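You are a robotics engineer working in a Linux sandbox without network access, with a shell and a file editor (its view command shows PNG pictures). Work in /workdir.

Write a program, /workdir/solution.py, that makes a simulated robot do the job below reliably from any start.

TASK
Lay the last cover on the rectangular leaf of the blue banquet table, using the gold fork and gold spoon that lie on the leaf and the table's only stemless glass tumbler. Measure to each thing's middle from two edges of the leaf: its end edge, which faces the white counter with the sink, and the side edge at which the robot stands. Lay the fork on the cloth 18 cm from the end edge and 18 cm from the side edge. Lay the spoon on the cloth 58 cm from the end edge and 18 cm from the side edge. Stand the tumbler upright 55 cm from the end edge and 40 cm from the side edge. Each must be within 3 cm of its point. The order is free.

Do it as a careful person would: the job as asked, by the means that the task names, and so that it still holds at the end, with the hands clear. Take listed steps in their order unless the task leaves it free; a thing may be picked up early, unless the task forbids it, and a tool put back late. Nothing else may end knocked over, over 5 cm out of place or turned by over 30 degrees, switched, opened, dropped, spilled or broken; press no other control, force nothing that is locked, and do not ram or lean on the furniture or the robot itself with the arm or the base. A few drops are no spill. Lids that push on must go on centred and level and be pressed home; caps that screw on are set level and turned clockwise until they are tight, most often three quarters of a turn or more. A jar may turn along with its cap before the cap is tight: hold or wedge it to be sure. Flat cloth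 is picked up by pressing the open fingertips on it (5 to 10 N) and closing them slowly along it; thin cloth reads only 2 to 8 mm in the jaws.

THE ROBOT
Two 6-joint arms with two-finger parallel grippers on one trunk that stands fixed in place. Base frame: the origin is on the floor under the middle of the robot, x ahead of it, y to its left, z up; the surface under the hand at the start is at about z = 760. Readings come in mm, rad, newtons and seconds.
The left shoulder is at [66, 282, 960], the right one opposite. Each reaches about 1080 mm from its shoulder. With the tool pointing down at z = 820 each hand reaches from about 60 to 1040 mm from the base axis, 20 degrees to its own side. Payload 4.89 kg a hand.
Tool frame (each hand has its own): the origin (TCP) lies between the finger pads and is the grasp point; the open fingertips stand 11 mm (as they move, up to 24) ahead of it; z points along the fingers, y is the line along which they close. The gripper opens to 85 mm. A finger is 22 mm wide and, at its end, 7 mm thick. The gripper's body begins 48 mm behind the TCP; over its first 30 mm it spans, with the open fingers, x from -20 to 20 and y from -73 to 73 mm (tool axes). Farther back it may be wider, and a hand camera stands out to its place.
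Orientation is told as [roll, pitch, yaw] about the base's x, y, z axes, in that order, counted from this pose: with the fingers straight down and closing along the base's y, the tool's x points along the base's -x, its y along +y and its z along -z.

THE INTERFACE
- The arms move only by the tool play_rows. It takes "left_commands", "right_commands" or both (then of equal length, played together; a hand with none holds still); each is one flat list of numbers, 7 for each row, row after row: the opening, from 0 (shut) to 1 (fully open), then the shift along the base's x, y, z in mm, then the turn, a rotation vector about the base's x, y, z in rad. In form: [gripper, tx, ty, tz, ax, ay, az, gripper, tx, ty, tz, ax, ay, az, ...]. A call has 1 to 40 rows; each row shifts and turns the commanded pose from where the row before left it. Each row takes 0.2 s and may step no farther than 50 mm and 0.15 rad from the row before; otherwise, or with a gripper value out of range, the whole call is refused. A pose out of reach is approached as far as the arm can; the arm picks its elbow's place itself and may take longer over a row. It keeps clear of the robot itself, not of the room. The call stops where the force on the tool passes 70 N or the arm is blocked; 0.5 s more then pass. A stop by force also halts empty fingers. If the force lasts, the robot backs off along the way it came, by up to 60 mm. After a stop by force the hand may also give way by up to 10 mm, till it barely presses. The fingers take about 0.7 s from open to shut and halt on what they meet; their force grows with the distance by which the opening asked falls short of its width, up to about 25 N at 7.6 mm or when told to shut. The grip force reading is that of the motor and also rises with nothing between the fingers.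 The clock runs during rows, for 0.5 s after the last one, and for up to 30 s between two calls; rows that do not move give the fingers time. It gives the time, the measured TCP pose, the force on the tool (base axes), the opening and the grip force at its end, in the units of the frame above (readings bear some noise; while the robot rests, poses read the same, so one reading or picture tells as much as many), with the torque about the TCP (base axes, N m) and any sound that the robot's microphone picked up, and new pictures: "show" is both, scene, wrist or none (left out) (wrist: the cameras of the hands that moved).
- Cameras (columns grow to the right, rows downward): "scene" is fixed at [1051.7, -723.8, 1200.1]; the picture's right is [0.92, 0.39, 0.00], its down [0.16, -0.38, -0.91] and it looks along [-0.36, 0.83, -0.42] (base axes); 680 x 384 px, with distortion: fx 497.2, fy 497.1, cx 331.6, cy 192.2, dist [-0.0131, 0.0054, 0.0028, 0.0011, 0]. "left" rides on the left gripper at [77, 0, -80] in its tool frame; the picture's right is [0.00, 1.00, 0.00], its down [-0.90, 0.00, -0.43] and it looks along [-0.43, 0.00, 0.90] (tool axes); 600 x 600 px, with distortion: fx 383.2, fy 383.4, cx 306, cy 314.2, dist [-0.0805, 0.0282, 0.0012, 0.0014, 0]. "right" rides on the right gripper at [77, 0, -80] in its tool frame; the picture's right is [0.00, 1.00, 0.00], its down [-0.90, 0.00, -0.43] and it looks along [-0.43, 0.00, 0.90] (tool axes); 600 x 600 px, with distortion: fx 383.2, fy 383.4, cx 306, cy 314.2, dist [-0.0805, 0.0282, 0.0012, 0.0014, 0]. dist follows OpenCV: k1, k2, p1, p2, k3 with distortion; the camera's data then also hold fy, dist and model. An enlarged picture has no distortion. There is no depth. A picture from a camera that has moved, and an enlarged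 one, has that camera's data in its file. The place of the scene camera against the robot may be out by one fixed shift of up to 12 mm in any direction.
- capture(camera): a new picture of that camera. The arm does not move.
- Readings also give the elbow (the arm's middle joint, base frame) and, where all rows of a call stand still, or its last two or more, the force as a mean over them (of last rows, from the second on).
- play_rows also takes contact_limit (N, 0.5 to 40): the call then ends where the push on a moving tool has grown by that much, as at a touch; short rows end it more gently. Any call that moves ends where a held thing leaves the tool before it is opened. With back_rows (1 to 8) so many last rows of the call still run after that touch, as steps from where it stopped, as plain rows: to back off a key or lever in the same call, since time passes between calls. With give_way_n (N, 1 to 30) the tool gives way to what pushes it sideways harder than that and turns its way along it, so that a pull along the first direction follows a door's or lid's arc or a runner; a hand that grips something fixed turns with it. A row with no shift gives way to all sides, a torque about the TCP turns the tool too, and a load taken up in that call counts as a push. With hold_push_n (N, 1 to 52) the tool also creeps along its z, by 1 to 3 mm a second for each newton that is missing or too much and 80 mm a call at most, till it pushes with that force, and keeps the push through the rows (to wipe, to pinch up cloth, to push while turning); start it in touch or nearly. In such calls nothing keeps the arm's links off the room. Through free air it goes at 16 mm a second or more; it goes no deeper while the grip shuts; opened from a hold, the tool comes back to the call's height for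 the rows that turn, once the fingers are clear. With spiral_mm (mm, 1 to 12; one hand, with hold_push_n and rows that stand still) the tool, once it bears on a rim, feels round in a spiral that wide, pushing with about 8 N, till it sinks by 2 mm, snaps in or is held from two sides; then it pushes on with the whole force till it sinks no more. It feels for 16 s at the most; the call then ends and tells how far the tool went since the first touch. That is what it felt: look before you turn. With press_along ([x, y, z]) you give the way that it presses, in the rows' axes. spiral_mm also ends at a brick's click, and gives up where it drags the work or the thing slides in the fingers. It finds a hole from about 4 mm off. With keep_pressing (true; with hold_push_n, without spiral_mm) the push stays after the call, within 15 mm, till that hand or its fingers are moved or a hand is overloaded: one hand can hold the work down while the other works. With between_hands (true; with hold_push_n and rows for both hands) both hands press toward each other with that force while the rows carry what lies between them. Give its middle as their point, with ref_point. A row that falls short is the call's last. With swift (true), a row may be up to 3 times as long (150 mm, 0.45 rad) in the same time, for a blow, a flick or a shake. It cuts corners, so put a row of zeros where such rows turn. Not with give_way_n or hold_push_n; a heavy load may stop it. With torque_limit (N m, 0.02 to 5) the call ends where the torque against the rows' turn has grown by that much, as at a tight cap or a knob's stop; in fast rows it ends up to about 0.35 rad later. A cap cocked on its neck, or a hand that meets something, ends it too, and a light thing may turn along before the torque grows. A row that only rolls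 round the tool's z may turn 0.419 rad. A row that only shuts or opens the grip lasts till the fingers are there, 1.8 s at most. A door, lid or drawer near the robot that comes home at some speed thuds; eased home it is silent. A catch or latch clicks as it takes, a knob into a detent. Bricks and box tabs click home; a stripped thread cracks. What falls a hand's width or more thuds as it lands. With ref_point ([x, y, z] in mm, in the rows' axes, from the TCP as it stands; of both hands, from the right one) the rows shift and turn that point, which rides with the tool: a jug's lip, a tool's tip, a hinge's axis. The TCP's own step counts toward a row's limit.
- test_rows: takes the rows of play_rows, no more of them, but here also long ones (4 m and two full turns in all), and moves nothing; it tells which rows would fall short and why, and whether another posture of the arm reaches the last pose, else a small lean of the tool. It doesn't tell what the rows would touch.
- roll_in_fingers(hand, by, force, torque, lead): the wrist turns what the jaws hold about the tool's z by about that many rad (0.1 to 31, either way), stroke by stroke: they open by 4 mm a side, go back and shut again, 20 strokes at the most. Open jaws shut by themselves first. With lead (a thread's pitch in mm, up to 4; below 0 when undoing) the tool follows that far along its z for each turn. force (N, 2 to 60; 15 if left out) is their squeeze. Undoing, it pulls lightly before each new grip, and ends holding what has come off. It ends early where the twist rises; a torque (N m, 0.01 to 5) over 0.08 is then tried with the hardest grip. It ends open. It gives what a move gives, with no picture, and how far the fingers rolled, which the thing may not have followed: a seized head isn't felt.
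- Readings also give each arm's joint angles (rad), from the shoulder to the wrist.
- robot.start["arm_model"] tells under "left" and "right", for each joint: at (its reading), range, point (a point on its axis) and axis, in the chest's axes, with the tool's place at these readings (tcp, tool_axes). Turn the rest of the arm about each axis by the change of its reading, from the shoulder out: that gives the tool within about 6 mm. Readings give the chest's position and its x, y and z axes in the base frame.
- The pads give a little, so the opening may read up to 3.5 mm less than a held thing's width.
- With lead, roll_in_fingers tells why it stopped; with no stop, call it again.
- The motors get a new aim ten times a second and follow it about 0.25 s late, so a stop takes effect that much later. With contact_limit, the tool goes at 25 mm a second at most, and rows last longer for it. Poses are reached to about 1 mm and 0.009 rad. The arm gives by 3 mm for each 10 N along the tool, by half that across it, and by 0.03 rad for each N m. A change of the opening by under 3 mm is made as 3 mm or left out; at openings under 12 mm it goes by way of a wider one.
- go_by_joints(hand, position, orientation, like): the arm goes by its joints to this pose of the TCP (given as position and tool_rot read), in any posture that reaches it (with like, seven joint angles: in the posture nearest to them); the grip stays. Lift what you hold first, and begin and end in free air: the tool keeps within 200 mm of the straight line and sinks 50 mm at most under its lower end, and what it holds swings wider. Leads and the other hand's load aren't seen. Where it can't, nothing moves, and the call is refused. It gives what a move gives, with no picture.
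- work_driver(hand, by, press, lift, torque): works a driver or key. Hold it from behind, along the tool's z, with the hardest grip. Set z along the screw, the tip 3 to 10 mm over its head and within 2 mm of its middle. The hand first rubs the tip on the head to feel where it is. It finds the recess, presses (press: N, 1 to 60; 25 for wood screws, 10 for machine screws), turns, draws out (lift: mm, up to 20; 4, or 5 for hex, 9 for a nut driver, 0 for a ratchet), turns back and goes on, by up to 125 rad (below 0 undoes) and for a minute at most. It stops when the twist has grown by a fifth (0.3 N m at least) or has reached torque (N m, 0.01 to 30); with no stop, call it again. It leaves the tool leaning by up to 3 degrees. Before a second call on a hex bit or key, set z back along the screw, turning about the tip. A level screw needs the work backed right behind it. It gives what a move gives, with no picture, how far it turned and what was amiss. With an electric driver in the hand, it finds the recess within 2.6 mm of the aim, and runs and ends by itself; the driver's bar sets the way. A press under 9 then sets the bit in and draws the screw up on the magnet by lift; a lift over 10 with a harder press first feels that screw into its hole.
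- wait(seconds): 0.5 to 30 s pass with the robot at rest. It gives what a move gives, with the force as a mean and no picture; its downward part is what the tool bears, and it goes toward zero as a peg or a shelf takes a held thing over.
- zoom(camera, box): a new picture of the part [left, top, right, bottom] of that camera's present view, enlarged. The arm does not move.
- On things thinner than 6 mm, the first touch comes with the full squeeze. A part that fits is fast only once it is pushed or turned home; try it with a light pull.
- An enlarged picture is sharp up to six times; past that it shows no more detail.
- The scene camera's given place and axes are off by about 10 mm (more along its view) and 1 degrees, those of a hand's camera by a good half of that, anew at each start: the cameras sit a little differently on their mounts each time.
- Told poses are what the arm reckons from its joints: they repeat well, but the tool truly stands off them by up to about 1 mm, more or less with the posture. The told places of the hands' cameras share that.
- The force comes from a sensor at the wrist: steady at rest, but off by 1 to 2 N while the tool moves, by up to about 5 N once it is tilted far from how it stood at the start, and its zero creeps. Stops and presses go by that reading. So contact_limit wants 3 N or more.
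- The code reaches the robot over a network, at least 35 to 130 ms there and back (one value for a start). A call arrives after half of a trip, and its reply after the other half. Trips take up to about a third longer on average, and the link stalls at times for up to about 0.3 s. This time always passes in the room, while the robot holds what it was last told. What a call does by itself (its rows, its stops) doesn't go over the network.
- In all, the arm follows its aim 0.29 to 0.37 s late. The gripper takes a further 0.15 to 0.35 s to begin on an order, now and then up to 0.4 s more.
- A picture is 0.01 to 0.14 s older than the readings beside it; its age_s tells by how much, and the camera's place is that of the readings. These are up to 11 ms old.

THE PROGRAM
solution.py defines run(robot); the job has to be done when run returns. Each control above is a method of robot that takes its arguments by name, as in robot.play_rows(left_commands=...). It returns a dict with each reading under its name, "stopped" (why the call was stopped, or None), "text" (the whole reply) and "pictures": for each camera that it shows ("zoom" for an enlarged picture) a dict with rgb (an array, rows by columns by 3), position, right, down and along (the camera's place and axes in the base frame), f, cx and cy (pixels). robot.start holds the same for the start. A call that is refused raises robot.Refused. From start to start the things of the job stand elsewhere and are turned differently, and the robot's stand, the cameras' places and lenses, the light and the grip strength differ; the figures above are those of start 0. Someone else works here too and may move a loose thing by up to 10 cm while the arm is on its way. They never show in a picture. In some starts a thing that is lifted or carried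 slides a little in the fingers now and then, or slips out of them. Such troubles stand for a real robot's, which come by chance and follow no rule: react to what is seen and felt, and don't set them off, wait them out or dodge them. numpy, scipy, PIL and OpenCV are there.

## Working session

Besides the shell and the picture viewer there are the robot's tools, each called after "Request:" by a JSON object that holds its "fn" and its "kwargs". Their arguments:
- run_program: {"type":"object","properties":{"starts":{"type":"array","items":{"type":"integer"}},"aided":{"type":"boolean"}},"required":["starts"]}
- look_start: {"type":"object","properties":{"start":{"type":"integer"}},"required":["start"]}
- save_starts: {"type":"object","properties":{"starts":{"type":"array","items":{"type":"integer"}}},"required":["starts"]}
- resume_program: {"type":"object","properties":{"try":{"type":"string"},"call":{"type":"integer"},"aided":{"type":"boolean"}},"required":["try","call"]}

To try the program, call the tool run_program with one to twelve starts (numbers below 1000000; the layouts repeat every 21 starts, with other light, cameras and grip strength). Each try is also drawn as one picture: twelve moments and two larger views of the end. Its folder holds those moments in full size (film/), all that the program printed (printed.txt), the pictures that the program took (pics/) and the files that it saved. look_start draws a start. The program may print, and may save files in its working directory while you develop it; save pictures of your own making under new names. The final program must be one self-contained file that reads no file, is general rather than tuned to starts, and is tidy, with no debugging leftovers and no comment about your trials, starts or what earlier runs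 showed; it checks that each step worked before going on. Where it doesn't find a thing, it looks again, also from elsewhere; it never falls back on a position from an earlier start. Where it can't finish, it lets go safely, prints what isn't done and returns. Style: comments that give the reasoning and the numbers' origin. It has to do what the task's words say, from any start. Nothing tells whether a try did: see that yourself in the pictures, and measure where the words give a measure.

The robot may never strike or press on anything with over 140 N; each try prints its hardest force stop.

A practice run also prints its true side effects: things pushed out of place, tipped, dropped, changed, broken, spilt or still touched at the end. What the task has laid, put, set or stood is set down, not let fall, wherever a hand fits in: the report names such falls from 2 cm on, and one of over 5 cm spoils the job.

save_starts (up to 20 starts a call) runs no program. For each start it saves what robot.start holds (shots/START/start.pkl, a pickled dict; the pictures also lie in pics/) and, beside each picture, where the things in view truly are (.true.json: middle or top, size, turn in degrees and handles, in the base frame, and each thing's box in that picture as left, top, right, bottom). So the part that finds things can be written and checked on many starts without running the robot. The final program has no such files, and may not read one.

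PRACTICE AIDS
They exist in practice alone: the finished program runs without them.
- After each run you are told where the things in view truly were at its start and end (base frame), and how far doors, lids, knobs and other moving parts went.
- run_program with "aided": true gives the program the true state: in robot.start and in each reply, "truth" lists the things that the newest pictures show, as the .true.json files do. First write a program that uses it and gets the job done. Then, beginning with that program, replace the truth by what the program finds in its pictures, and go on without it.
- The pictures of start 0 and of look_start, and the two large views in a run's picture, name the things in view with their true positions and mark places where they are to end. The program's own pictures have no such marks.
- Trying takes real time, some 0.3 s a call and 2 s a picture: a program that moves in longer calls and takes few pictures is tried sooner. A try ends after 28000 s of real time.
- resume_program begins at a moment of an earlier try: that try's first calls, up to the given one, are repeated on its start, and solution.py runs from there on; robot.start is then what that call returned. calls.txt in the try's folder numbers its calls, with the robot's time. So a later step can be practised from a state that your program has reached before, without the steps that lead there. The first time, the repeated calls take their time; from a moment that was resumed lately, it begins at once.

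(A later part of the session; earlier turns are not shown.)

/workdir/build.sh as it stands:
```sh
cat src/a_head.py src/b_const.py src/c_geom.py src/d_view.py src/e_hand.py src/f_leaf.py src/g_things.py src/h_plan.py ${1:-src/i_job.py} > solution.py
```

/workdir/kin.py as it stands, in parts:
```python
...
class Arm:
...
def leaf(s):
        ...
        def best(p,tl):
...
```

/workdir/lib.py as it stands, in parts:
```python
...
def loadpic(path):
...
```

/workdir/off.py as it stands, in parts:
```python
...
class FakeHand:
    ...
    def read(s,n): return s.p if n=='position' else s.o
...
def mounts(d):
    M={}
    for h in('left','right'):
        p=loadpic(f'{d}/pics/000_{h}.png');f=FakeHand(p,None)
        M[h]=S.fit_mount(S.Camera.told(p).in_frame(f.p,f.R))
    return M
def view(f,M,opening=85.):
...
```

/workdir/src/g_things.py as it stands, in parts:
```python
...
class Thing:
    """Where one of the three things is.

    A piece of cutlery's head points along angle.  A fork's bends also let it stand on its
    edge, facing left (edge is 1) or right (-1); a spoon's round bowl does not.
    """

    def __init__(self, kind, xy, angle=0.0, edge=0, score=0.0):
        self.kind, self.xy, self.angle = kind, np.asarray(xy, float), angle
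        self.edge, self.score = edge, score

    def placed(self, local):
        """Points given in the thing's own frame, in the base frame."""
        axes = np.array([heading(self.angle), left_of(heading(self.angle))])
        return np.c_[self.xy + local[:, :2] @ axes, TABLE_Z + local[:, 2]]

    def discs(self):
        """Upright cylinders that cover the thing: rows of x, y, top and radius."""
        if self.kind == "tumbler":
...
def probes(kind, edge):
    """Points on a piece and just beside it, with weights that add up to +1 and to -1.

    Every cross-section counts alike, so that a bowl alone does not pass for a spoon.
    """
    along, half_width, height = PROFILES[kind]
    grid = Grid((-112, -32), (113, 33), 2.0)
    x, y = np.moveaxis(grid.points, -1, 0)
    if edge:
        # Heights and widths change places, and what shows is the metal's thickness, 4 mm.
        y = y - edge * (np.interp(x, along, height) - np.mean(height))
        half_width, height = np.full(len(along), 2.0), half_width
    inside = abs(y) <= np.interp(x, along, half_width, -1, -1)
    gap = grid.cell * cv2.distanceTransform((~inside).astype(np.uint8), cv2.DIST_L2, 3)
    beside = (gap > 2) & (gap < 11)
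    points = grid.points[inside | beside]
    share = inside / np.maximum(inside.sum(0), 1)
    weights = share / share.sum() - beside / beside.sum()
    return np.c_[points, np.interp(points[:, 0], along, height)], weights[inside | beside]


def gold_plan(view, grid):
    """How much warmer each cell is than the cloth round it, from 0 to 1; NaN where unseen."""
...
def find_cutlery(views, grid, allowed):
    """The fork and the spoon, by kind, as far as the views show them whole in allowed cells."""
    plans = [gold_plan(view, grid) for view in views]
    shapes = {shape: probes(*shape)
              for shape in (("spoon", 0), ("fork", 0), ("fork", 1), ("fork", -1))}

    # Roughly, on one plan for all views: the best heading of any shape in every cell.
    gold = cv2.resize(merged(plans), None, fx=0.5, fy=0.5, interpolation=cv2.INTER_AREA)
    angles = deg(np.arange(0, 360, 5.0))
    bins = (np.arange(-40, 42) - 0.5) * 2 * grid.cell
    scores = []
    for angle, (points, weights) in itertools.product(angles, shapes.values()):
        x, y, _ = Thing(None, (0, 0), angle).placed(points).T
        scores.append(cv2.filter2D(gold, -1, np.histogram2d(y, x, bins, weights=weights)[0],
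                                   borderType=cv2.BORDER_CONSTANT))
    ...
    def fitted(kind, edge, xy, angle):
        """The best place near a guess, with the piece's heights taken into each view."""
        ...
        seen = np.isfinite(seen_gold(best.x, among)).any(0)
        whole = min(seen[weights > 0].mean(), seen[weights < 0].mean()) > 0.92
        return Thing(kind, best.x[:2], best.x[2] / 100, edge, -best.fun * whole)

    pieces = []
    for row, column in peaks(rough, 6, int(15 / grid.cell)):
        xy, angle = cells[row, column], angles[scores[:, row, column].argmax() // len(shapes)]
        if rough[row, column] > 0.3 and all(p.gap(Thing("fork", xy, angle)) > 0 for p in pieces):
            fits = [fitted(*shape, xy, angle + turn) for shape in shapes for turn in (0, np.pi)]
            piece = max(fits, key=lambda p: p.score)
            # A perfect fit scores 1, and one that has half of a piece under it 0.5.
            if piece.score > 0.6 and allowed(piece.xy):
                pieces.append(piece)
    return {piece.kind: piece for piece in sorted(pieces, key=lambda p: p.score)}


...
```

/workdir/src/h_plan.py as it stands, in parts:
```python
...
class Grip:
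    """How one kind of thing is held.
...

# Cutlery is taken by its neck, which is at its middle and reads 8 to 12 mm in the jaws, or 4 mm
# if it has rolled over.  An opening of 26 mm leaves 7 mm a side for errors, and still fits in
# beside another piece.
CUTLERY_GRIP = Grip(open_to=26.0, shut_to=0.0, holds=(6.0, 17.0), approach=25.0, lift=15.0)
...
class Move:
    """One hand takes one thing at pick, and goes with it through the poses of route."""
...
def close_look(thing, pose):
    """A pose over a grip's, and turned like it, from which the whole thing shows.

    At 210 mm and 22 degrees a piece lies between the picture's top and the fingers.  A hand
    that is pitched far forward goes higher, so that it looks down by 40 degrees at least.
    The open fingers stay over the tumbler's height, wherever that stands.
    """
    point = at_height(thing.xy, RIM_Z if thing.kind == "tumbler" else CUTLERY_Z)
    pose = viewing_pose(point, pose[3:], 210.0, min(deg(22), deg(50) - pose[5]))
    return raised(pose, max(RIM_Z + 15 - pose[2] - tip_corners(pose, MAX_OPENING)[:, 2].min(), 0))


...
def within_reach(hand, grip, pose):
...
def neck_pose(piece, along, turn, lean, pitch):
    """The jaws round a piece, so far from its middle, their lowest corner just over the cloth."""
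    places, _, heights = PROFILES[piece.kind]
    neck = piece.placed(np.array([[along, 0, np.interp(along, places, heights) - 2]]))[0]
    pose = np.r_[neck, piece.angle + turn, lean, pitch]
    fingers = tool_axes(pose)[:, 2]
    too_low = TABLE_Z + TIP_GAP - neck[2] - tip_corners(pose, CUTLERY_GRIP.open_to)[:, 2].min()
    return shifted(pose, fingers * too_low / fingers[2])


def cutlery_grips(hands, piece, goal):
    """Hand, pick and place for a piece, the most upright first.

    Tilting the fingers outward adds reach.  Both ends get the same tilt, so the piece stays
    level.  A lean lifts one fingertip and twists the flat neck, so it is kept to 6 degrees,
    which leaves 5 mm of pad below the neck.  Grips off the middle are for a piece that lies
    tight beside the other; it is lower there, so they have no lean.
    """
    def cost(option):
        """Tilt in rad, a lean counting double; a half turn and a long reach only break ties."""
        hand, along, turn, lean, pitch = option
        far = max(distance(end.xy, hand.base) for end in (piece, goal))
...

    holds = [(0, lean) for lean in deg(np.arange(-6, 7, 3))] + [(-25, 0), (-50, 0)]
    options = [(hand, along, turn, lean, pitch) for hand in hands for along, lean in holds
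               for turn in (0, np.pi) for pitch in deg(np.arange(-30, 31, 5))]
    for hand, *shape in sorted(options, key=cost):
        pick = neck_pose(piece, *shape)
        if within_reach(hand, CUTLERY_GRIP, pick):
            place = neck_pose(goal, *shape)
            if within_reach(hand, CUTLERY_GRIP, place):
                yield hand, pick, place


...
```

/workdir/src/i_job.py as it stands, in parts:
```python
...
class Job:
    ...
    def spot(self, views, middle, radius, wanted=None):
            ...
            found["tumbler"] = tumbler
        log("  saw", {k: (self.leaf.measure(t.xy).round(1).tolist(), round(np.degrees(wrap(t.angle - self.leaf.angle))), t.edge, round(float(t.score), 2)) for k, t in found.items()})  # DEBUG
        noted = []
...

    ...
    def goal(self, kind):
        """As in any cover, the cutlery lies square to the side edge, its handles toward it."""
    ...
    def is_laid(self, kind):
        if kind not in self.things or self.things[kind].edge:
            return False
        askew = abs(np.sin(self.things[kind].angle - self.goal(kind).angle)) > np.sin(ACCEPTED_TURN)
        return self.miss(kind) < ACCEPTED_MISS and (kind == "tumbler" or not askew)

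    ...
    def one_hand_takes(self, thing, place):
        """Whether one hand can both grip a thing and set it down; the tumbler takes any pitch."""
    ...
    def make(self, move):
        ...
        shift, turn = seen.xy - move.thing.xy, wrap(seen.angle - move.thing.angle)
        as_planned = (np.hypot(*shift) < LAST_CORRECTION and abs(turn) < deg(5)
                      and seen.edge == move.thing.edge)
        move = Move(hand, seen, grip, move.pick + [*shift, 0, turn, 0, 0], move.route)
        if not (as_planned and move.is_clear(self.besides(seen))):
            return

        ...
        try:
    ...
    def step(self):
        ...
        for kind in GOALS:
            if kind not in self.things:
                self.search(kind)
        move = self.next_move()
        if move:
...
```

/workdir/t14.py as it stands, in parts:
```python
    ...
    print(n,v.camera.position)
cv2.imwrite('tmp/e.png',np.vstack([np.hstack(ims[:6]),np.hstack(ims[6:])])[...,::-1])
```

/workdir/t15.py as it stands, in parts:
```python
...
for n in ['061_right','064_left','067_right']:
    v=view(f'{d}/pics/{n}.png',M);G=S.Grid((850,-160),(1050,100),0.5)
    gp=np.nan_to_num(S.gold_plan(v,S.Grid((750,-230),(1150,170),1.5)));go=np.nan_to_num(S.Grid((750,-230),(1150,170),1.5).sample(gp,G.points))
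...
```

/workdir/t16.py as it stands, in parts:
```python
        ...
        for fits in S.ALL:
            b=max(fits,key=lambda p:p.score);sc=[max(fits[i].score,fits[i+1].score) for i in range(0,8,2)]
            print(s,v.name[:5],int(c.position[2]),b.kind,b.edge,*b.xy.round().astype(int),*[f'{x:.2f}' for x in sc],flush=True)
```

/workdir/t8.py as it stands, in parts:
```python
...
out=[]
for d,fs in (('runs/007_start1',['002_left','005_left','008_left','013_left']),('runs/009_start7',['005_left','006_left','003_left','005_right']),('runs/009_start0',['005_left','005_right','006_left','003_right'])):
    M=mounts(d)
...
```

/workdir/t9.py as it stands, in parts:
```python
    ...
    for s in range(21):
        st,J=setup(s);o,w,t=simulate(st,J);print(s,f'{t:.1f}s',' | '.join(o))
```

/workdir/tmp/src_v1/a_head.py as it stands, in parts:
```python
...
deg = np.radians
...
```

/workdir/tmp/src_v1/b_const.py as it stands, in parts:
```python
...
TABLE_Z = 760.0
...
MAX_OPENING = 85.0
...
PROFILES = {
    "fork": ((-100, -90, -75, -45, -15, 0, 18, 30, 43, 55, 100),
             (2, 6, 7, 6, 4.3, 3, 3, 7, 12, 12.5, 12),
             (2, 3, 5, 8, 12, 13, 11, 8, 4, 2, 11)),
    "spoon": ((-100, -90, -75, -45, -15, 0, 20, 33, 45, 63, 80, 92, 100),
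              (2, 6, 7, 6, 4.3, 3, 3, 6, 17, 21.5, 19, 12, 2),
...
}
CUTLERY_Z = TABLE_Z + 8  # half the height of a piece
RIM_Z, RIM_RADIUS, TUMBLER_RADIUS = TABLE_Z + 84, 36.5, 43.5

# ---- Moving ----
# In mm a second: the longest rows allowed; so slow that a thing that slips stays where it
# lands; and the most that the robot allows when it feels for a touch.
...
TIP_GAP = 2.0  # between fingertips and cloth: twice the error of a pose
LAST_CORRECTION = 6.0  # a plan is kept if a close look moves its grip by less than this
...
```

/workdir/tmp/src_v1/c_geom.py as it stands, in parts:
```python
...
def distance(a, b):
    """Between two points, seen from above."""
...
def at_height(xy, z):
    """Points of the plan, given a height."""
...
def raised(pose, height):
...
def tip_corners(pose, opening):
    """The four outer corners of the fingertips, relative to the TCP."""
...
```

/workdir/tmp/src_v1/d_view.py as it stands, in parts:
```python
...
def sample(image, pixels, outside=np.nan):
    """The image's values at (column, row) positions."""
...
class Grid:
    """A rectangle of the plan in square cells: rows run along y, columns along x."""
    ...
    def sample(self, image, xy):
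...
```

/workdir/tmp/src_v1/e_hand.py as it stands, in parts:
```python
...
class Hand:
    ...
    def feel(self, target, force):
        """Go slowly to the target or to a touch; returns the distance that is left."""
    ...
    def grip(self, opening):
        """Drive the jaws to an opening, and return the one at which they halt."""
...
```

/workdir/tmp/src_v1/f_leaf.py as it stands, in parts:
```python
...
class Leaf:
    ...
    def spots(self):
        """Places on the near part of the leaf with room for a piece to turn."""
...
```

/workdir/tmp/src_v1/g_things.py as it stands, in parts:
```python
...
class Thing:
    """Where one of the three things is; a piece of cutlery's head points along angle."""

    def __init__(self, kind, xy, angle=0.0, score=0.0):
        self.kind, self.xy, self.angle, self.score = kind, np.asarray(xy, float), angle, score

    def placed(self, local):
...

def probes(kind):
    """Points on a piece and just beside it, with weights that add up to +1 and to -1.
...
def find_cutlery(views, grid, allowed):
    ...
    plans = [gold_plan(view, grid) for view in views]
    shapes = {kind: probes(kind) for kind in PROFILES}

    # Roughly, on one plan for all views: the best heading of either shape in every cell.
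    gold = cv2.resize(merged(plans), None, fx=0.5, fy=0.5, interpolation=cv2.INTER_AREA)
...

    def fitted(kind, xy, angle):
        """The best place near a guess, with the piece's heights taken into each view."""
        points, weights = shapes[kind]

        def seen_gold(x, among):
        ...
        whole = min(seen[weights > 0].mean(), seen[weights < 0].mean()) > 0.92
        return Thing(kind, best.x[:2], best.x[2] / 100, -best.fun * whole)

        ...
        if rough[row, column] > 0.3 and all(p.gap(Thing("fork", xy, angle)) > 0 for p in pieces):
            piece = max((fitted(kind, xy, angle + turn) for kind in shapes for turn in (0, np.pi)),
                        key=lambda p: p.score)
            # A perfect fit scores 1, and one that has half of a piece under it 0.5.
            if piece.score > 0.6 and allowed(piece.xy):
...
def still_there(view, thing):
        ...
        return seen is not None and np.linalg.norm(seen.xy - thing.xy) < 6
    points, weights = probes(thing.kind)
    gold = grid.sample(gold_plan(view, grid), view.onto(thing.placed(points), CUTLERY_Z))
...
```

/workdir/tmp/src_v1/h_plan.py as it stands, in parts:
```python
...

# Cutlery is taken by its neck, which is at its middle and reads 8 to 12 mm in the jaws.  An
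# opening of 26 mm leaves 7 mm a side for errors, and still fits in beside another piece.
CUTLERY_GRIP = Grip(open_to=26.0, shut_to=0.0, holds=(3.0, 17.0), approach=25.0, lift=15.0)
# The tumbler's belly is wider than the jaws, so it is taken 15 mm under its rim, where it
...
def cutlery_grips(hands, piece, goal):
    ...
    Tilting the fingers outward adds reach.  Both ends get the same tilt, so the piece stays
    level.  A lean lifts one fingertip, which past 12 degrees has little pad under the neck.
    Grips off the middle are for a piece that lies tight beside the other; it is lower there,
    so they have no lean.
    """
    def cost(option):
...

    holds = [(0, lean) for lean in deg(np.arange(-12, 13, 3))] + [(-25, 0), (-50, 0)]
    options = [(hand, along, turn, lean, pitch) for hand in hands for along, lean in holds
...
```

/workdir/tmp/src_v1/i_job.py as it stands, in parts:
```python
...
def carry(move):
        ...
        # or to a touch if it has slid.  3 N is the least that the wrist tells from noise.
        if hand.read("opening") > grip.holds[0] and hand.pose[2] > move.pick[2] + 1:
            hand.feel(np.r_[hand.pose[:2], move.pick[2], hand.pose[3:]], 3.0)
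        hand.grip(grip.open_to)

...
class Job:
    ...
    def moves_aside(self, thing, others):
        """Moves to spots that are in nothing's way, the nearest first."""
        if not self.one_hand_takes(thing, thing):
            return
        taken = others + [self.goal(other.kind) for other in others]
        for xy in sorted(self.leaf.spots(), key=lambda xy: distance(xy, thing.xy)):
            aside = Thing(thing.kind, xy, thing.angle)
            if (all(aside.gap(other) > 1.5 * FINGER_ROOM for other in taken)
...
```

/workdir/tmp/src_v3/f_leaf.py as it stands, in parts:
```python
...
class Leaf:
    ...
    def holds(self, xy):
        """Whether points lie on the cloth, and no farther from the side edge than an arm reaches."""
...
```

View /workdir/tmp/ab.png

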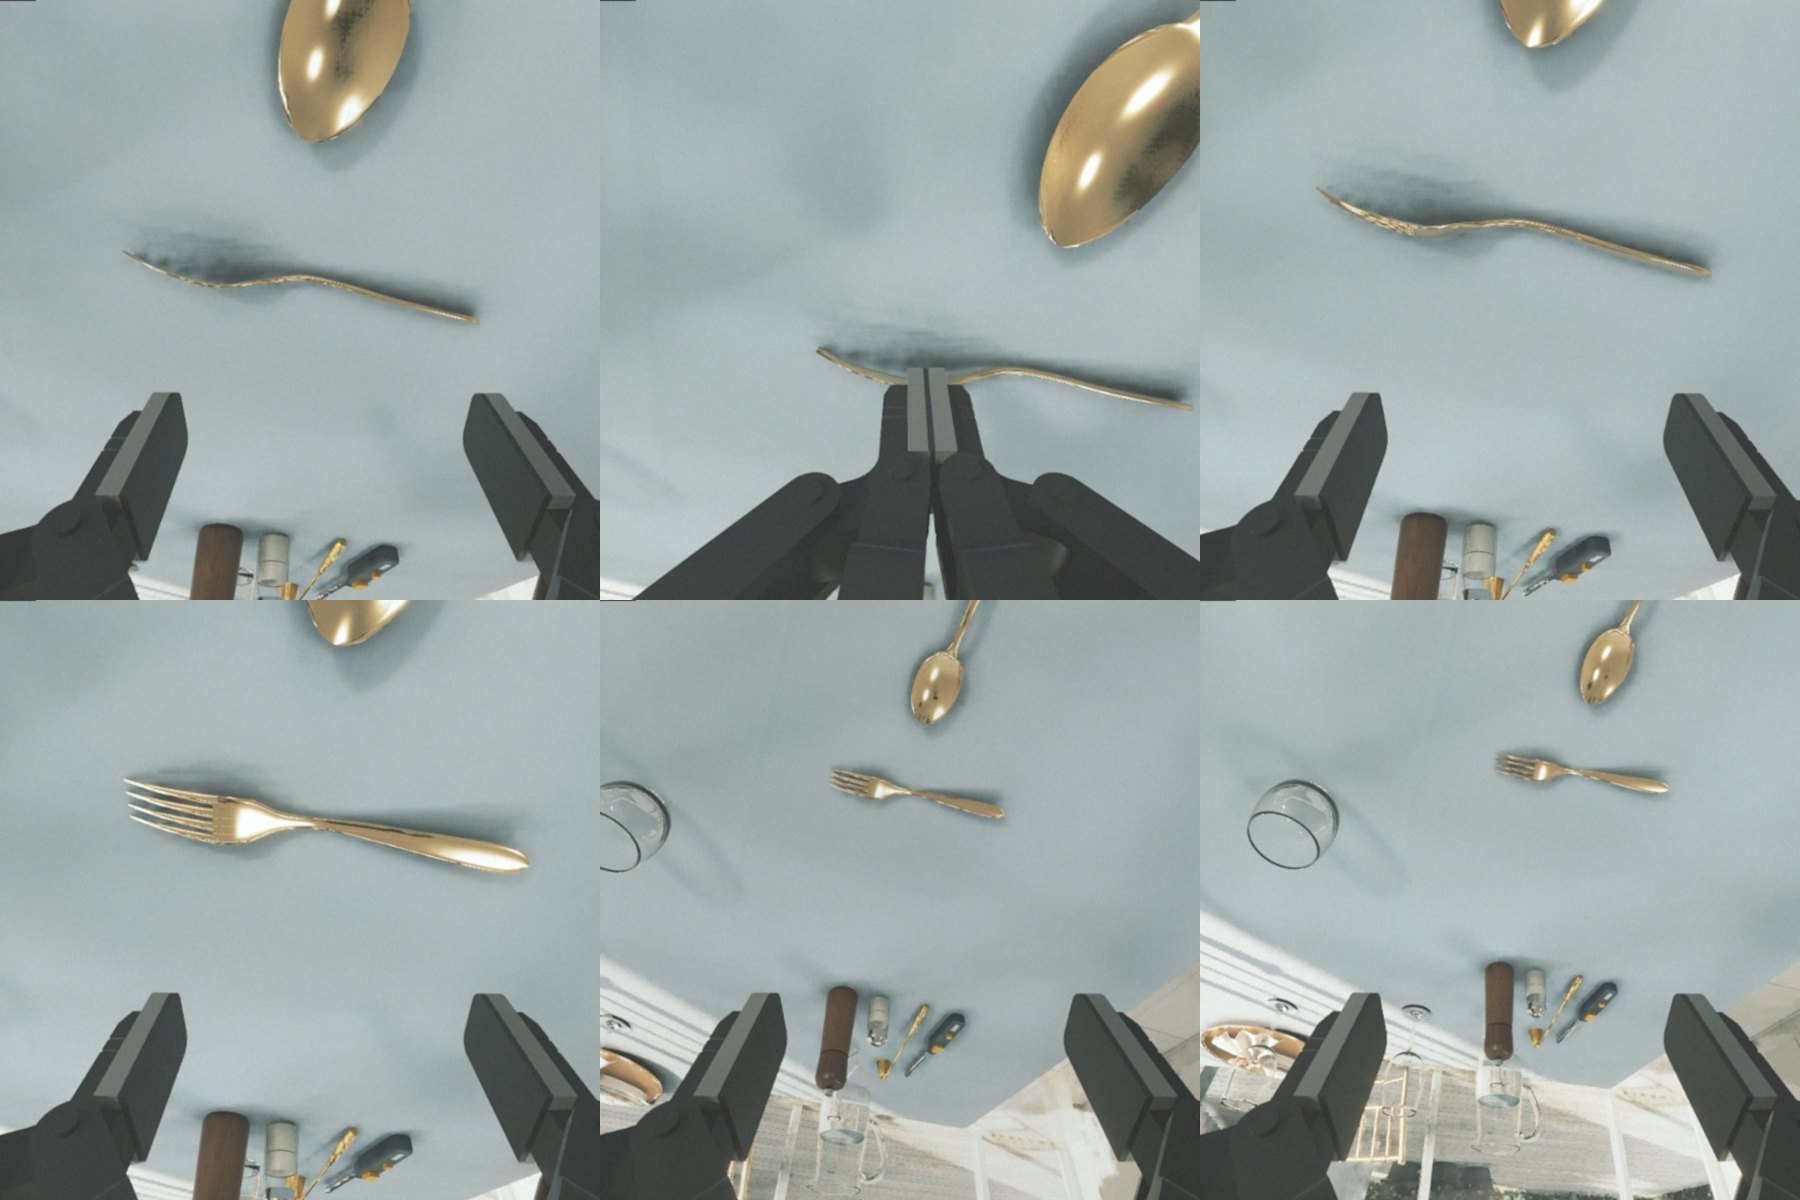

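View /workdir/tmp/f.png

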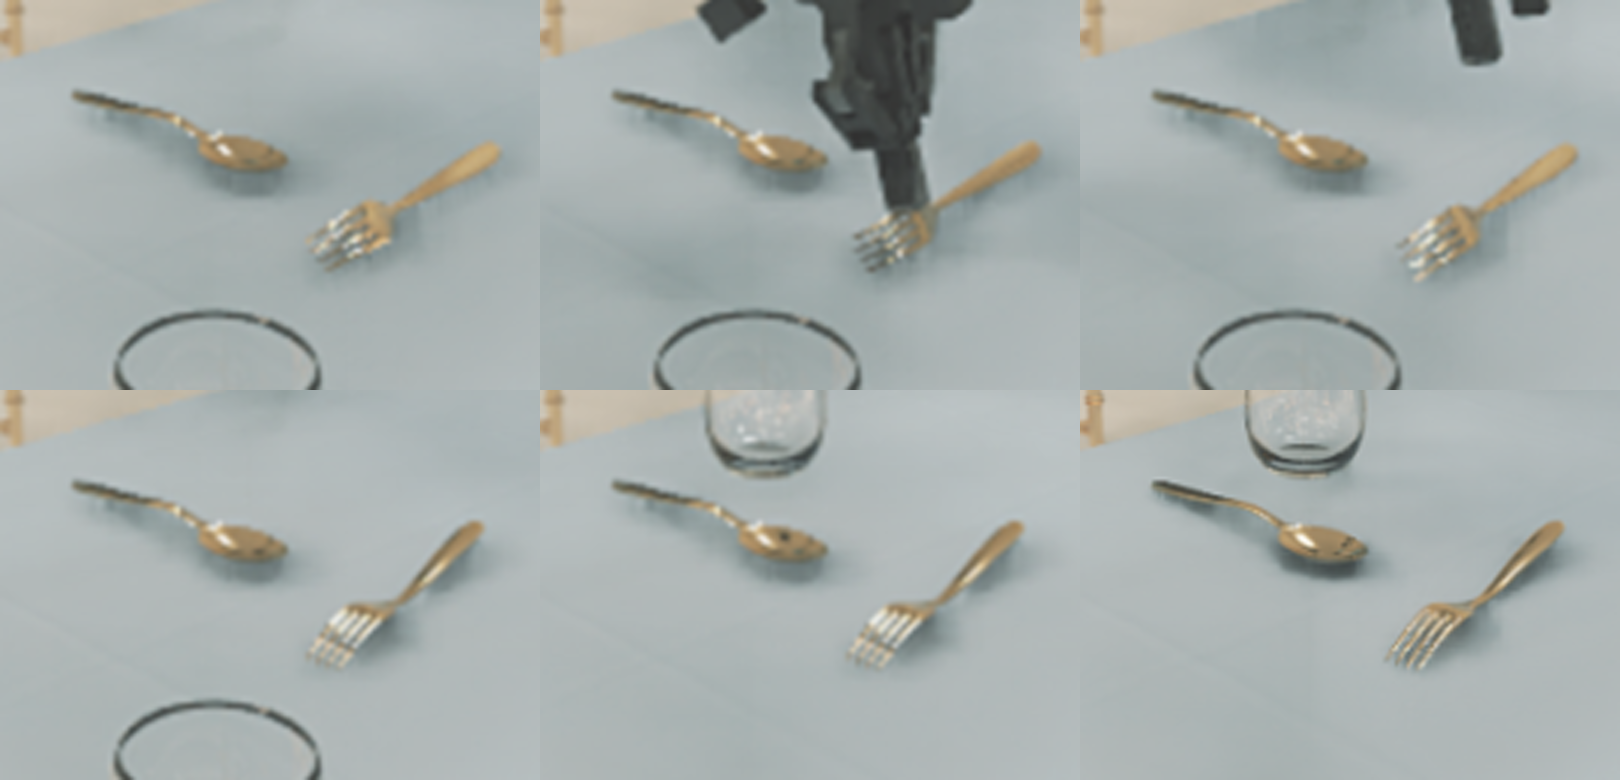

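```bash
cd /workdir && cp tmp/src_v1/g_things.py tmp/src_v1/h_plan.py tmp/src_v1/i_job.py src/ && sed -i 's/S\.PUSH/S.HOOK/g' t9.py && python3 - <<'E'
def sub(f,a,b):
    s=open(f).read();assert s.count(a)==1,(f,a,s.count(a));open(f,'w').write(s.replace(a,b))
g='src/g_things.py';h='src/h_plan.py';j='src/i_job.py';c='src/c_geom.py';b='src/b_const.py'
sub(b,'''CUTLERY_Z = TABLE_Z + 8  # half the height of a piece
''','''CUTLERY_Z = TABLE_Z + 8  # half the height of a piece
# The rolls about its length at which a piece comes to rest: face up, face down, and for the
# fork on either edge, where its outer tine props it up.
ROLLS = {"fork": deg([0, 180, 125, -125]), "spoon": deg([0, 180])}
''')
sub(g,'''    """Where one of the three things is; a piece of cutlery's head points along angle."""

    def __init__(self, kind, xy, angle=0.0, score=0.0):
        self.kind, self.xy, self.angle, self.score = kind, np.asarray(xy, float), angle, score
''','''    """Where one of the three things is.

    A piece of cutlery's head points along angle, and roll turns its face from up to the left.
    """

    def __init__(self, kind, xy, angle=0.0, roll=0.0, score=0.0):
        self.kind, self.xy, self.angle = kind, np.asarray(xy, float), angle
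        self.roll, self.score = roll, score
        self.edge = round(np.sin(roll))  # 0 if it lies flat, else the side that it faces
''')
sub(g,'def probes(kind):','def probes(kind, roll):')
sub(g,'''    along, half_width, height = PROFILES[kind]
    grid = Grid((-112, -32), (113, 33), 2.0)
    inside = abs(grid.points[..., 1]) <= np.interp(grid.points[..., 0], along, half_width, -1, -1)
''','''    grid = Grid((-112, -32), (113, 33), 2.0)
    x, y = grid.points[..., 0], grid.points[..., 1]
    places, half_widths, heights = PROFILES[kind]
    middle = CUTLERY_Z - TABLE_Z
    half_width, rise = np.interp(x, places, half_widths), np.interp(x, places, heights) - middle
    across = (y - rise * np.sin(roll)) / np.cos(roll)
    z = middle + rise * np.cos(roll) - np.clip(across, -half_width, half_width) * np.sin(roll)
    inside = (abs(x) <= places[-1]) & (abs(across) <= half_width)
''')
sub(g,'''    points = grid.points[inside | beside]
''','')
sub(g,"return np.c_[points, np.interp(points[:, 0], along, height)], weights[inside | beside]","return at_height(grid.points, z)[inside | beside], weights[inside | beside]")
sub(g,'''    shapes = {kind: probes(kind) for kind in PROFILES}
''','''    shapes = {(kind, roll): probes(kind, roll) for kind in ROLLS for roll in ROLLS[kind]}
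''')
sub(g,"the best heading of either shape","the best heading of any shape")
sub(g,'''    def fitted(kind, xy, angle):''','''    def fitted(kind, roll, xy, angle):''')
sub(g,'''        points, weights = shapes[kind]
''','''        points, weights = shapes[kind, roll]
''')
sub(g,"return Thing(kind, best.x[:2], best.x[2] / 100, -best.fun * whole)","return Thing(kind, best.x[:2], best.x[2] / 100, roll, -best.fun * whole)")
sub(g,'''            piece = max((fitted(kind, xy, angle + turn) for kind in shapes for turn in (0, np.pi)),
                        key=lambda p: p.score)
''','''            fits = [fitted(*shape, xy, angle + turn) for shape in shapes for turn in (0, np.pi)]
            piece = max(fits, key=lambda p: p.score)
''')
sub(g,"probes(thing.kind)","probes(thing.kind, thing.roll)")

open(c,'a').write('''

def tip_height(pose, opening):
    """The z of the fingertips' lowest corner."""
    return pose[2] + tip_corners(pose, opening)[:, 2].min()
''')
sub(h,"max(RIM_Z + 15 - pose[2] - tip_corners(pose, MAX_OPENING)[:, 2].min(), 0)","max(RIM_Z + 15 - tip_height(pose, MAX_OPENING), 0)")
sub(h,"TABLE_Z + TIP_GAP - neck[2] - tip_corners(pose, CUTLERY_GRIP.open_to)[:, 2].min()","TABLE_Z + TIP_GAP - tip_height(pose, CUTLERY_GRIP.open_to)")
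sub(h,'''# Cutlery is taken by its neck, which is at its middle and reads 8 to 12 mm in the jaws.  An
# opening of 26 mm leaves 7 mm a side for errors, and still fits in beside another piece.
CUTLERY_GRIP = Grip(open_to=26.0, shut_to=0.0, holds=(3.0, 17.0), approach=25.0, lift=15.0)''',
'''# Cutlery is taken by its neck, which is at its middle and reads 8 to 12 mm in the jaws, or 4 mm
# on edge.  An opening of 26 mm leaves 7 mm a side for errors, and fits in beside another piece.
CUTLERY_GRIP = Grip(open_to=26.0, shut_to=0.0, holds=(1.5, 17.0), approach=25.0, lift=15.0)''')
sub(h,'''    level.  A lean lifts one fingertip, which past 12 degrees has little pad under the neck.
    Grips off the middle are for a piece that lies tight beside the other; it is lower there,
    so they have no lean.
''','''    level.  A lean lifts one fingertip and twists the flat neck, so it is kept to 6 degrees,
    which leaves 5 mm of pad below the neck.  Grips off the middle are for a piece that lies
    tight beside the other; it is lower there, so they have no lean.

    The jaws stand a fork that is on its edge upright.  By its profile it falls on its back
    once it leans 20 degrees that way, so it is set down with 35 degrees more lean.
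''')
sub(h,"deg(np.arange(-12, 13, 3))","deg(np.arange(-6, 7, 3))")
sub(h,'''    for hand, *shape in sorted(options, key=cost):
        pick = neck_pose(piece, *shape)
        if within_reach(hand, CUTLERY_GRIP, pick):
            place = neck_pose(goal, *shape)
''','''    for hand, along, turn, lean, pitch in sorted(options, key=cost):
        pick = neck_pose(piece, along, turn, lean, pitch)
        if within_reach(hand, CUTLERY_GRIP, pick):
            place = neck_pose(goal, along, turn, lean + deg(35) * piece.edge * np.cos(turn), pitch)
''')
sub(j,'''        if hand.read("opening") > grip.holds[0] and hand.pose[2] > move.pick[2] + 1:
            hand.feel(np.r_[hand.pose[:2], move.pick[2], hand.pose[3:]], 3.0)
''','''        lifted = tip_height(hand.pose, grip.open_to) - tip_height(move.pick, grip.open_to)
        if hand.read("opening") > grip.holds[0] and lifted > 1:
            hand.feel(raised(hand.pose, -lifted), 3.0)
''')
sub(j,'''        if kind not in self.things:
            return False
        askew''','''        if kind not in self.things or self.things[kind].edge:
            return False
        askew''')
sub(j,'''        """Moves to spots that are in nothing's way, the nearest first."""
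        if not self.one_hand_takes(thing, thing):
            return
        taken = others + [self.goal(other.kind) for other in others]
        for xy in sorted(self.leaf.spots(), key=lambda xy: distance(xy, thing.xy)):
''','''        """Moves to spots that are in nothing's way, first those in easy reach of both hands."""
        def cost(xy):
            return distance(xy, thing.xy) + 3 * max(distance(xy, hand.base) for hand in self.hands)

        if not self.one_hand_takes(thing, thing):
            return
        taken = others + [self.goal(other.kind) for other in others]
        for xy in sorted(self.leaf.spots(), key=cost):
''')
sub(j,'''        move = Move(hand, seen, grip, move.pick + [*shift, 0, turn, 0, 0], move.route)
        as_planned = np.hypot(*shift) < LAST_CORRECTION and abs(turn) < deg(5)
''','''        as_planned = (np.hypot(*shift) < LAST_CORRECTION and abs(turn) < deg(5)
                      and seen.edge == move.thing.edge)
        move = Move(hand, seen, grip, move.pick + [*shift, 0, turn, 0, 0], move.route)
''')
sub(j,'''round(float(t.score), 2)) for k''','''round(np.degrees(t.roll)), round(float(t.score), 2)) for k''')
E
sh build.sh
python3 - <<'E'
s=open('/workdir/t16.py').read().replace('range(0,8,2)','range(0,12,2)').replace('b.edge','round(np.degrees(b.roll))').replace("            print(s,","            if b.score>.55: print(s,")
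open('/workdir/t16.py','w').write(s)
s=open('/workdir/off.py').read().replace("p=loadpic(f'{d}/pics/000_{h}.png')","p=loadpic(sorted(glob.glob(f'{d}/pics/*_{h}.png'))[0])")
open('/workdir/off.py','w').write(s)
E
(python3 t16.py runs/022_start4216 > tmp/s022.txt &  python3 t16.py runs/019_start4216 > tmp/s019.txt; wait); echo "fork: up down +edge -edge; spoon: up down"; head -50 tmp/s019.txt; echo; head -110 tmp/s022.txt
```

```text
fork: up down +edge -edge; spoon: up down
4216 002_r 1197 fork 0 969 -90 0.84 0.52 0.80 0.66 0.77 0.60
4216 004_l 1210 spoon 0 886 22 0.83 0.74 0.77 0.60 0.95 0.74
4216 004_r 1207 spoon 0 884 21 0.81 0.69 0.76 0.58 0.96 0.74
4216 004_r 1207 fork 0 970 -89 0.84 0.51 0.76 0.00 0.77 0.54
4216 005_l 1187 spoon 180 890 15 0.61 0.80 0.77 0.65 0.55 0.84
4216 005_l 1187 spoon 0 970 -36 0.54 0.00 0.00 0.00 0.55 0.51
4216 005_r 1186 fork 0 971 -89 0.91 0.63 0.87 0.69 0.85 0.68
4216 008_l 1179 spoon 0 884 87 0.55 0.51 0.46 0.53 0.56 0.50
4216 008_l 1179 spoon 0 884 87 0.55 0.50 0.46 0.53 0.55 0.50
4216 008_l 1179 spoon 0 885 87 0.00 0.00 0.00 0.00 0.56 0.00
4216 009_l 1180 spoon 0 886 21 0.82 0.73 0.78 0.59 0.96 0.74
4216 009_l 1180 fork 0 972 -90 0.85 0.44 0.79 0.60 0.77 0.58
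4216 050_r 984 fork 0 934 -83 0.78 0.70 0.69 0.60 0.71 0.69
4216 061_r 985 fork -125 950 -32 0.46 0.53 0.71 0.95 0.47 0.52
4216 064_l 1180 spoon 0 781 -66 0.82 0.76 0.62 0.79 0.94 0.80
4216 064_l 1180 fork -125 954 -34 0.35 0.50 0.65 0.86 0.39 0.49
4216 067_r 1178 fork -125 953 -33 0.37 0.48 0.65 0.92 0.40 0.47
4216 068_r 1177 spoon 0 778 -64 0.82 0.82 0.74 0.64 0.96 0.92
4216 068_r 1177 fork -125 951 -33 0.32 0.38 0.39 0.61 0.33 0.38
4216 072_l 1180 fork -125 781 -69 0.57 0.61 0.59 0.79 0.53 0.61
4216 079_l 1180 spoon 180 778 -74 0.57 0.00 0.60 0.29 0.53 0.64
4216 081_r 1177 spoon 0 779 -64 0.82 0.81 0.74 0.63 0.96 0.92
4216 081_r 1177 fork -125 951 -33 0.29 0.38 0.41 0.61 0.33 0.38
4216 085_r 1178 fork -125 952 -32 0.37 0.49 0.66 0.91 0.41 0.47
4216 101_r 977 fork -125 951 -32 0.31 0.42 0.60 0.93 0.31 0.40
4216 103_l 1180 spoon 180 779 -73 0.57 0.56 0.60 0.29 0.52 0.63
4216 106_r 1177 spoon 0 778 -64 0.82 0.82 0.74 0.63 0.96 0.92
4216 106_r 1177 fork -125 951 -32 0.31 0.39 0.43 0.62 0.33 0.39
4216 110_r 1178 fork -125 952 -32 0.38 0.48 0.66 0.92 0.40 0.47
4216 115_r 1178 spoon 0 778 -64 0.81 0.81 0.73 0.66 0.95 0.94
4216 115_r 1178 fork -125 951 -32 0.30 0.42 0.52 0.84 0.33 0.42
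4216 116_r 1178 fork -125 952 -32 0.39 0.50 0.66 0.93 0.43 0.49
4216 118_l 1180 spoon 180 778 -73 0.57 0.57 0.60 0.29 0.53 0.63
4216 121_r 1177 spoon 0 779 -64 0.82 0.81 0.74 0.63 0.96 0.92
4216 121_r 1177 fork -125 951 -32 0.31 0.39 0.41 0.62 0.34 0.39
4216 124_r 1178 fork -125 952 -32 0.37 0.47 0.64 0.90 0.40 0.46
4216 129_r 1177 spoon 0 778 -64 0.81 0.81 0.73 0.66 0.95 0.94
4216 129_r 1177 fork -125 951 -33 0.28 0.40 0.51 0.82 0.31 0.40
4216 130_r 1178 fork -125 952 -32 0.39 0.50 0.67 0.92 0.42 0.48
4216 133_l 1180 spoon 180 779 -74 0.56 0.61 0.59 0.29 0.54 0.64
4216 135_r 1178 spoon 0 778 -64 0.82 0.82 0.74 0.64 0.96 0.92
4216 135_r 1178 fork -125 951 -33 0.28 0.37 0.40 0.64 0.31 0.36
4216 138_r 1179 fork -125 952 -32 0.38 0.49 0.66 0.92 0.41 0.48
4216 143_r 1178 spoon 0 779 -64 0.80 0.81 0.73 0.66 0.96 0.93
4216 143_r 1178 fork -125 952 -32 0.29 0.42 0.50 0.83 0.32 0.41
4216 144_r 1179 fork -125 952 -32 0.40 0.51 0.67 0.93 0.43 0.50

4216 068_l 1199 spoon 180 781 -68 0.58 0.00 0.00 0.56 0.56 0.82
4216 069_r 1197 spoon 0 777 -65 0.81 0.82 0.75 0.63 0.96 0.92
4216 071_l 1209 spoon 0 781 -65 0.80 0.63 0.57 0.78 0.93 0.62
4216 071_l 1209 fork -125 955 -34 0.31 0.46 0.58 0.70 0.35 0.46
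4216 071_r 1208 spoon 0 777 -65 0.82 0.81 0.77 0.62 0.97 0.86
4216 071_r 1208 fork -125 950 -32 0.29 0.39 0.45 0.74 0.31 0.39
4216 072_l 1186 fork 125 950 -15 0.47 0.53 0.70 0.00 0.48 0.51
4216 076_l 1179 spoon 0 780 -66 0.82 0.75 0.62 0.78 0.94 0.76
4216 076_l 1179 fork -125 954 -35 0.32 0.45 0.54 0.71 0.36 0.45
4216 077_l 1179 spoon 180 778 -74 0.57 0.00 0.60 0.28 0.53 0.64
4216 080_r 1177 spoon 0 777 -65 0.82 0.82 0.74 0.63 0.96 0.92
4216 080_r 1177 fork -125 950 -33 0.32 0.39 0.43 0.62 0.33 0.38
4216 131_r 1176 fork 180 948 -33 0.73 0.91 0.69 0.68 0.79 0.85
4216 132_r 1177 fork 180 949 -34 0.72 0.91 0.68 0.68 0.78 0.84
4216 133_r 1176 spoon 0 777 -65 0.82 0.82 0.74 0.63 0.96 0.92
4216 133_r 1176 fork 180 947 -33 0.51 0.90 0.65 0.61 0.63 0.83
4216 142_l 1178 spoon 180 779 -74 0.57 0.62 0.60 0.29 0.54 0.64
4216 143_l 1179 spoon 180 778 -74 0.58 0.00 0.60 0.00 0.54 0.64
4216 146_r 1176 spoon 0 776 -65 0.82 0.82 0.74 0.63 0.96 0.92
4216 146_r 1176 fork 180 948 -34 0.51 0.90 0.65 0.63 0.62 0.84
4216 149_r 1177 fork 180 949 -34 0.72 0.91 0.69 0.69 0.79 0.85
4216 152_l 1179 spoon 0 946 -10 0.00 0.00 0.00 0.00 0.61 0.00
4216 164_r 977 fork 180 949 -33 0.58 0.81 0.60 0.61 0.53 0.76
4216 169_r 1178 fork 180 948 -31 0.63 0.90 0.66 0.64 0.74 0.83
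4216 170_r 1179 fork 180 949 -33 0.72 0.92 0.70 0.69 0.80 0.85
4216 171_r 1179 spoon 0 777 -65 0.82 0.82 0.74 0.64 0.96 0.92
4216 171_r 1179 fork 180 948 -33 0.52 0.90 0.66 0.62 0.62 0.84
4216 174_l 1179 spoon 0 945 -3 0.00 0.00 0.00 0.00 0.58 0.53
4216 174_l 1179 spoon 0 944 -1 0.00 0.00 0.43 0.44 0.57 0.00
4216 174_l 1179 spoon 0 945 -6 0.29 0.00 0.43 0.00 0.58 0.00
4216 178_l 1178 fork 125 772 -70 0.58 0.00 0.59 0.29 0.54 0.00
4216 178_l 1178 fork 125 771 -70 0.57 0.00 0.60 0.00 0.00 0.00
4216 183_l 1179 spoon 180 778 -75 0.00 0.00 0.60 0.00 0.54 0.65
4216 185_r 1178 spoon 0 776 -65 0.82 0.82 0.74 0.63 0.96 0.92
4216 185_r 1178 fork 180 948 -33 0.51 0.90 0.64 0.62 0.62 0.84
4216 199_l 978 spoon 0 781 -67 0.76 0.57 0.60 0.75 0.90 0.62
4216 199_l 978 fork 180 954 -38 0.36 0.81 0.53 0.51 0.35 0.72
4216 209_r 1178 fork 180 948 -33 0.72 0.90 0.68 0.67 0.78 0.84
4216 210_r 1179 fork 180 949 -34 0.72 0.91 0.69 0.68 0.79 0.85
4216 211_r 1179 spoon 0 778 -65 0.81 0.82 0.73 0.63 0.96 0.92
4216 211_r 1179 fork 180 948 -34 0.51 0.90 0.64 0.61 0.61 0.83
4216 213_l 1179 fork 0 946 -9 0.63 0.00 0.00 0.00 0.62 0.00
4216 217_r 1179 fork 180 948 -32 0.63 0.89 0.63 0.64 0.73 0.82
4216 218_r 1179 fork 180 949 -34 0.73 0.91 0.70 0.69 0.80 0.85
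4216 219_r 1179 spoon 0 777 -65 0.82 0.82 0.73 0.63 0.96 0.92
4216 219_r 1179 fork 180 947 -33 0.51 0.90 0.65 0.61 0.61 0.84
4216 228_r 1179 fork 180 949 -33 0.72 0.91 0.69 0.68 0.78 0.85
4216 229_r 1179 fork 180 949 -34 0.73 0.92 0.70 0.69 0.79 0.86
4216 230_r 1179 spoon 0 777 -65 0.82 0.82 0.74 0.63 0.96 0.93
4216 230_r 1179 fork 180 947 -33 0.52 0.90 0.65 0.62 0.62 0.84
4216 232_l 1180 spoon 0 946 -9 0.00 0.00 0.00 0.00 0.62 0.00
4216 236_r 1180 fork 180 948 -32 0.63 0.88 0.64 0.63 0.73 0.81
4216 237_r 1180 fork 180 949 -34 0.73 0.91 0.69 0.69 0.79 0.84
4216 238_r 1179 spoon 0 777 -65 0.81 0.82 0.73 0.64 0.96 0.93
4216 238_r 1179 fork 180 947 -34 0.52 0.90 0.66 0.62 0.62 0.83
4216 240_l 1180 spoon 0 946 -9 0.00 0.00 0.00 0.00 0.61 0.00
4216 241_l 1180 spoon 180 782 -74 0.57 0.62 0.59 0.00 0.53 0.62
4216 247_l 1181 fork -125 780 -70 0.57 0.62 0.60 0.79 0.53 0.61
4216 249_r 1179 spoon 0 776 -65 0.82 0.82 0.74 0.63 0.96 0.93
4216 249_r 1179 fork 180 947 -33 0.51 0.89 0.65 0.61 0.61 0.84
4216 257_r 1180 fork 180 948 -33 0.72 0.91 0.68 0.68 0.78 0.84
4216 259_r 1180 fork 180 949 -34 0.72 0.91 0.69 0.69 0.79 0.85
4216 260_r 1180 spoon 0 777 -65 0.82 0.81 0.74 0.63 0.96 0.92
4216 260_r 1180 fork 180 948 -33 0.51 0.90 0.64 0.60 0.62 0.83
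4216 268_r 1179 fork 180 949 -33 0.72 0.90 0.68 0.67 0.78 0.84
4216 269_r 1179 fork 180 949 -34 0.73 0.92 0.69 0.69 0.79 0.85
4216 270_r 1180 spoon 0 776 -65 0.82 0.82 0.74 0.63 0.96 0.92
4216 270_r 1180 fork 180 948 -34 0.52 0.90 0.65 0.61 0.62 0.84
4216 273_l 1180 fork 125 946 -5 0.00 0.00 0.58 0.00 0.00 0.00
4216 273_l 1180 spoon 0 946 -10 0.00 0.00 0.58 0.53 0.61 0.00
4216 277_l 1180 spoon 180 778 -74 0.57 0.56 0.60 0.29 0.54 0.64
4216 281_l 1180 spoon 180 780 -74 0.57 0.62 0.60 0.29 0.54 0.63
4216 284_r 1179 spoon 0 777 -65 0.82 0.82 0.74 0.63 0.96 0.92
4216 284_r 1179 fork 180 948 -34 0.52 0.90 0.65 0.62 0.62 0.84
4216 287_r 1180 fork 180 949 -34 0.73 0.91 0.69 0.69 0.79 0.85
4216 289_l 1180 spoon 0 947 -12 0.00 0.00 0.00 0.00 0.63 0.00
4216 292_r 1180 fork 180 948 -32 0.65 0.90 0.66 0.64 0.74 0.83
4216 294_r 1181 fork 180 949 -34 0.72 0.91 0.68 0.68 0.79 0.84
4216 295_r 1180 spoon 0 777 -65 0.82 0.82 0.74 0.63 0.96 0.92
4216 295_r 1180 fork 180 948 -33 0.51 0.89 0.65 0.61 0.62 0.83
4216 298_l 1181 fork -125 780 -70 0.56 0.61 0.59 0.78 0.52 0.61
4216 303_l 1181 spoon 180 781 -74 0.57 0.62 0.60 0.31 0.53 0.62
4216 305_r 1180 spoon 0 777 -65 0.81 0.82 0.73 0.63 0.96 0.92
4216 305_r 1180 fork 180 948 -33 0.51 0.90 0.65 0.61 0.62 0.83
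4216 324_r 1179 fork 180 948 -32 0.72 0.90 0.68 0.67 0.78 0.84
4216 326_r 1180 fork 180 949 -34 0.73 0.92 0.70 0.69 0.80 0.85
4216 327_r 1180 spoon 0 777 -65 0.82 0.82 0.74 0.63 0.96 0.92
4216 327_r 1180 fork 180 948 -34 0.50 0.89 0.64 0.60 0.60 0.83
4216 335_r 1180 fork 180 948 -33 0.72 0.91 0.69 0.68 0.78 0.84
4216 336_r 1180 fork 180 949 -33 0.73 0.92 0.70 0.69 0.79 0.85
4216 337_r 1180 spoon 0 777 -65 0.82 0.82 0.73 0.64 0.96 0.92
4216 337_r 1180 fork 180 948 -34 0.51 0.90 0.65 0.62 0.62 0.84
4216 339_l 1180 spoon 0 945 -1 0.00 0.00 0.44 0.45 0.58 0.00
4216 344_l 1180 fork -125 780 -70 0.57 0.61 0.60 0.79 0.53 0.61
4216 348_l 1180 spoon 180 780 -74 0.57 0.62 0.60 0.00 0.54 0.62
4216 350_r 1180 spoon 0 777 -65 0.82 0.82 0.74 0.63 0.96 0.92
4216 350_r 1180 fork 180 948 -33 0.51 0.89 0.65 0.61 0.61 0.83
4216 353_r 1180 fork 180 949 -34 0.73 0.91 0.70 0.68 0.79 0.85
4216 359_r 1181 fork 180 948 -32 0.65 0.89 0.65 0.64 0.74 0.83
4216 360_r 1181 fork 180 949 -34 0.72 0.92 0.69 0.68 0.79 0.85
4216 361_r 1181 spoon 0 776 -65 0.82 0.82 0.73 0.63 0.96 0.92
4216 361_r 1181 fork 180 947 -34 0.52 0.89 0.65 0.61 0.62 0.83
4216 363_l 1182 spoon 0 946 -10 0.00 0.00 0.00 0.00 0.61 0.00
4216 366_r 1181 fork 180 948 -32 0.64 0.89 0.65 0.63 0.73 0.82
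4216 367_r 1181 fork 180 949 -34 0.73 0.92 0.70 0.69 0.79 0.85
4216 369_r 1181 spoon 0 776 -65 0.82 0.82 0.74 0.63 0.96 0.92
4216 369_r 1181 fork 180 947 -33 0.51 0.89 0.64 0.61 0.61 0.83
4216 371_l 1182 spoon 0 947 -11 0.00 0.00 0.00 0.00 0.62 0.00
4216 374_r 1182 fork 180 948 -32 0.64 0.89 0.65 0.64 0.73 0.83
4216 375_r 1182 fork 180 948 -34 0.72 0.90 0.68 0.68 0.79 0.84
```

```bash
cd /workdir && python3 - <<'E'
from off import *
rows=[]
for d,n,xy in [('runs/019_start4216','072_left',(780,-65)),('runs/019_start4216','005_left',(886,22)),('runs/019_start4216','079_left',(780,-65)),('runs/022_start4216','213_left',(949,-33))]:
    M=mounts(d);v=view(f'{d}/pics/{n}.png',M);xy=np.array(xy,float)
    G=S.Grid(xy-400,xy+400,1.5);gp=S.gold_plan(v,G);g=S.Grid(xy-150,xy+150,.75);go=G.sample(gp,g.points)
    im=np.repeat((255*np.nan_to_num(go)).astype(np.uint8)[...,None],3,2);im[np.isnan(go)]=(0,0,120)
    rows.append(np.vstack([cv2.resize(v.rgb.astype(np.uint8),(400,400)),im]))
cv2.imwrite('tmp/e.png',np.hstack(rows)[...,::-1])
E
```

```text
(no output)
```

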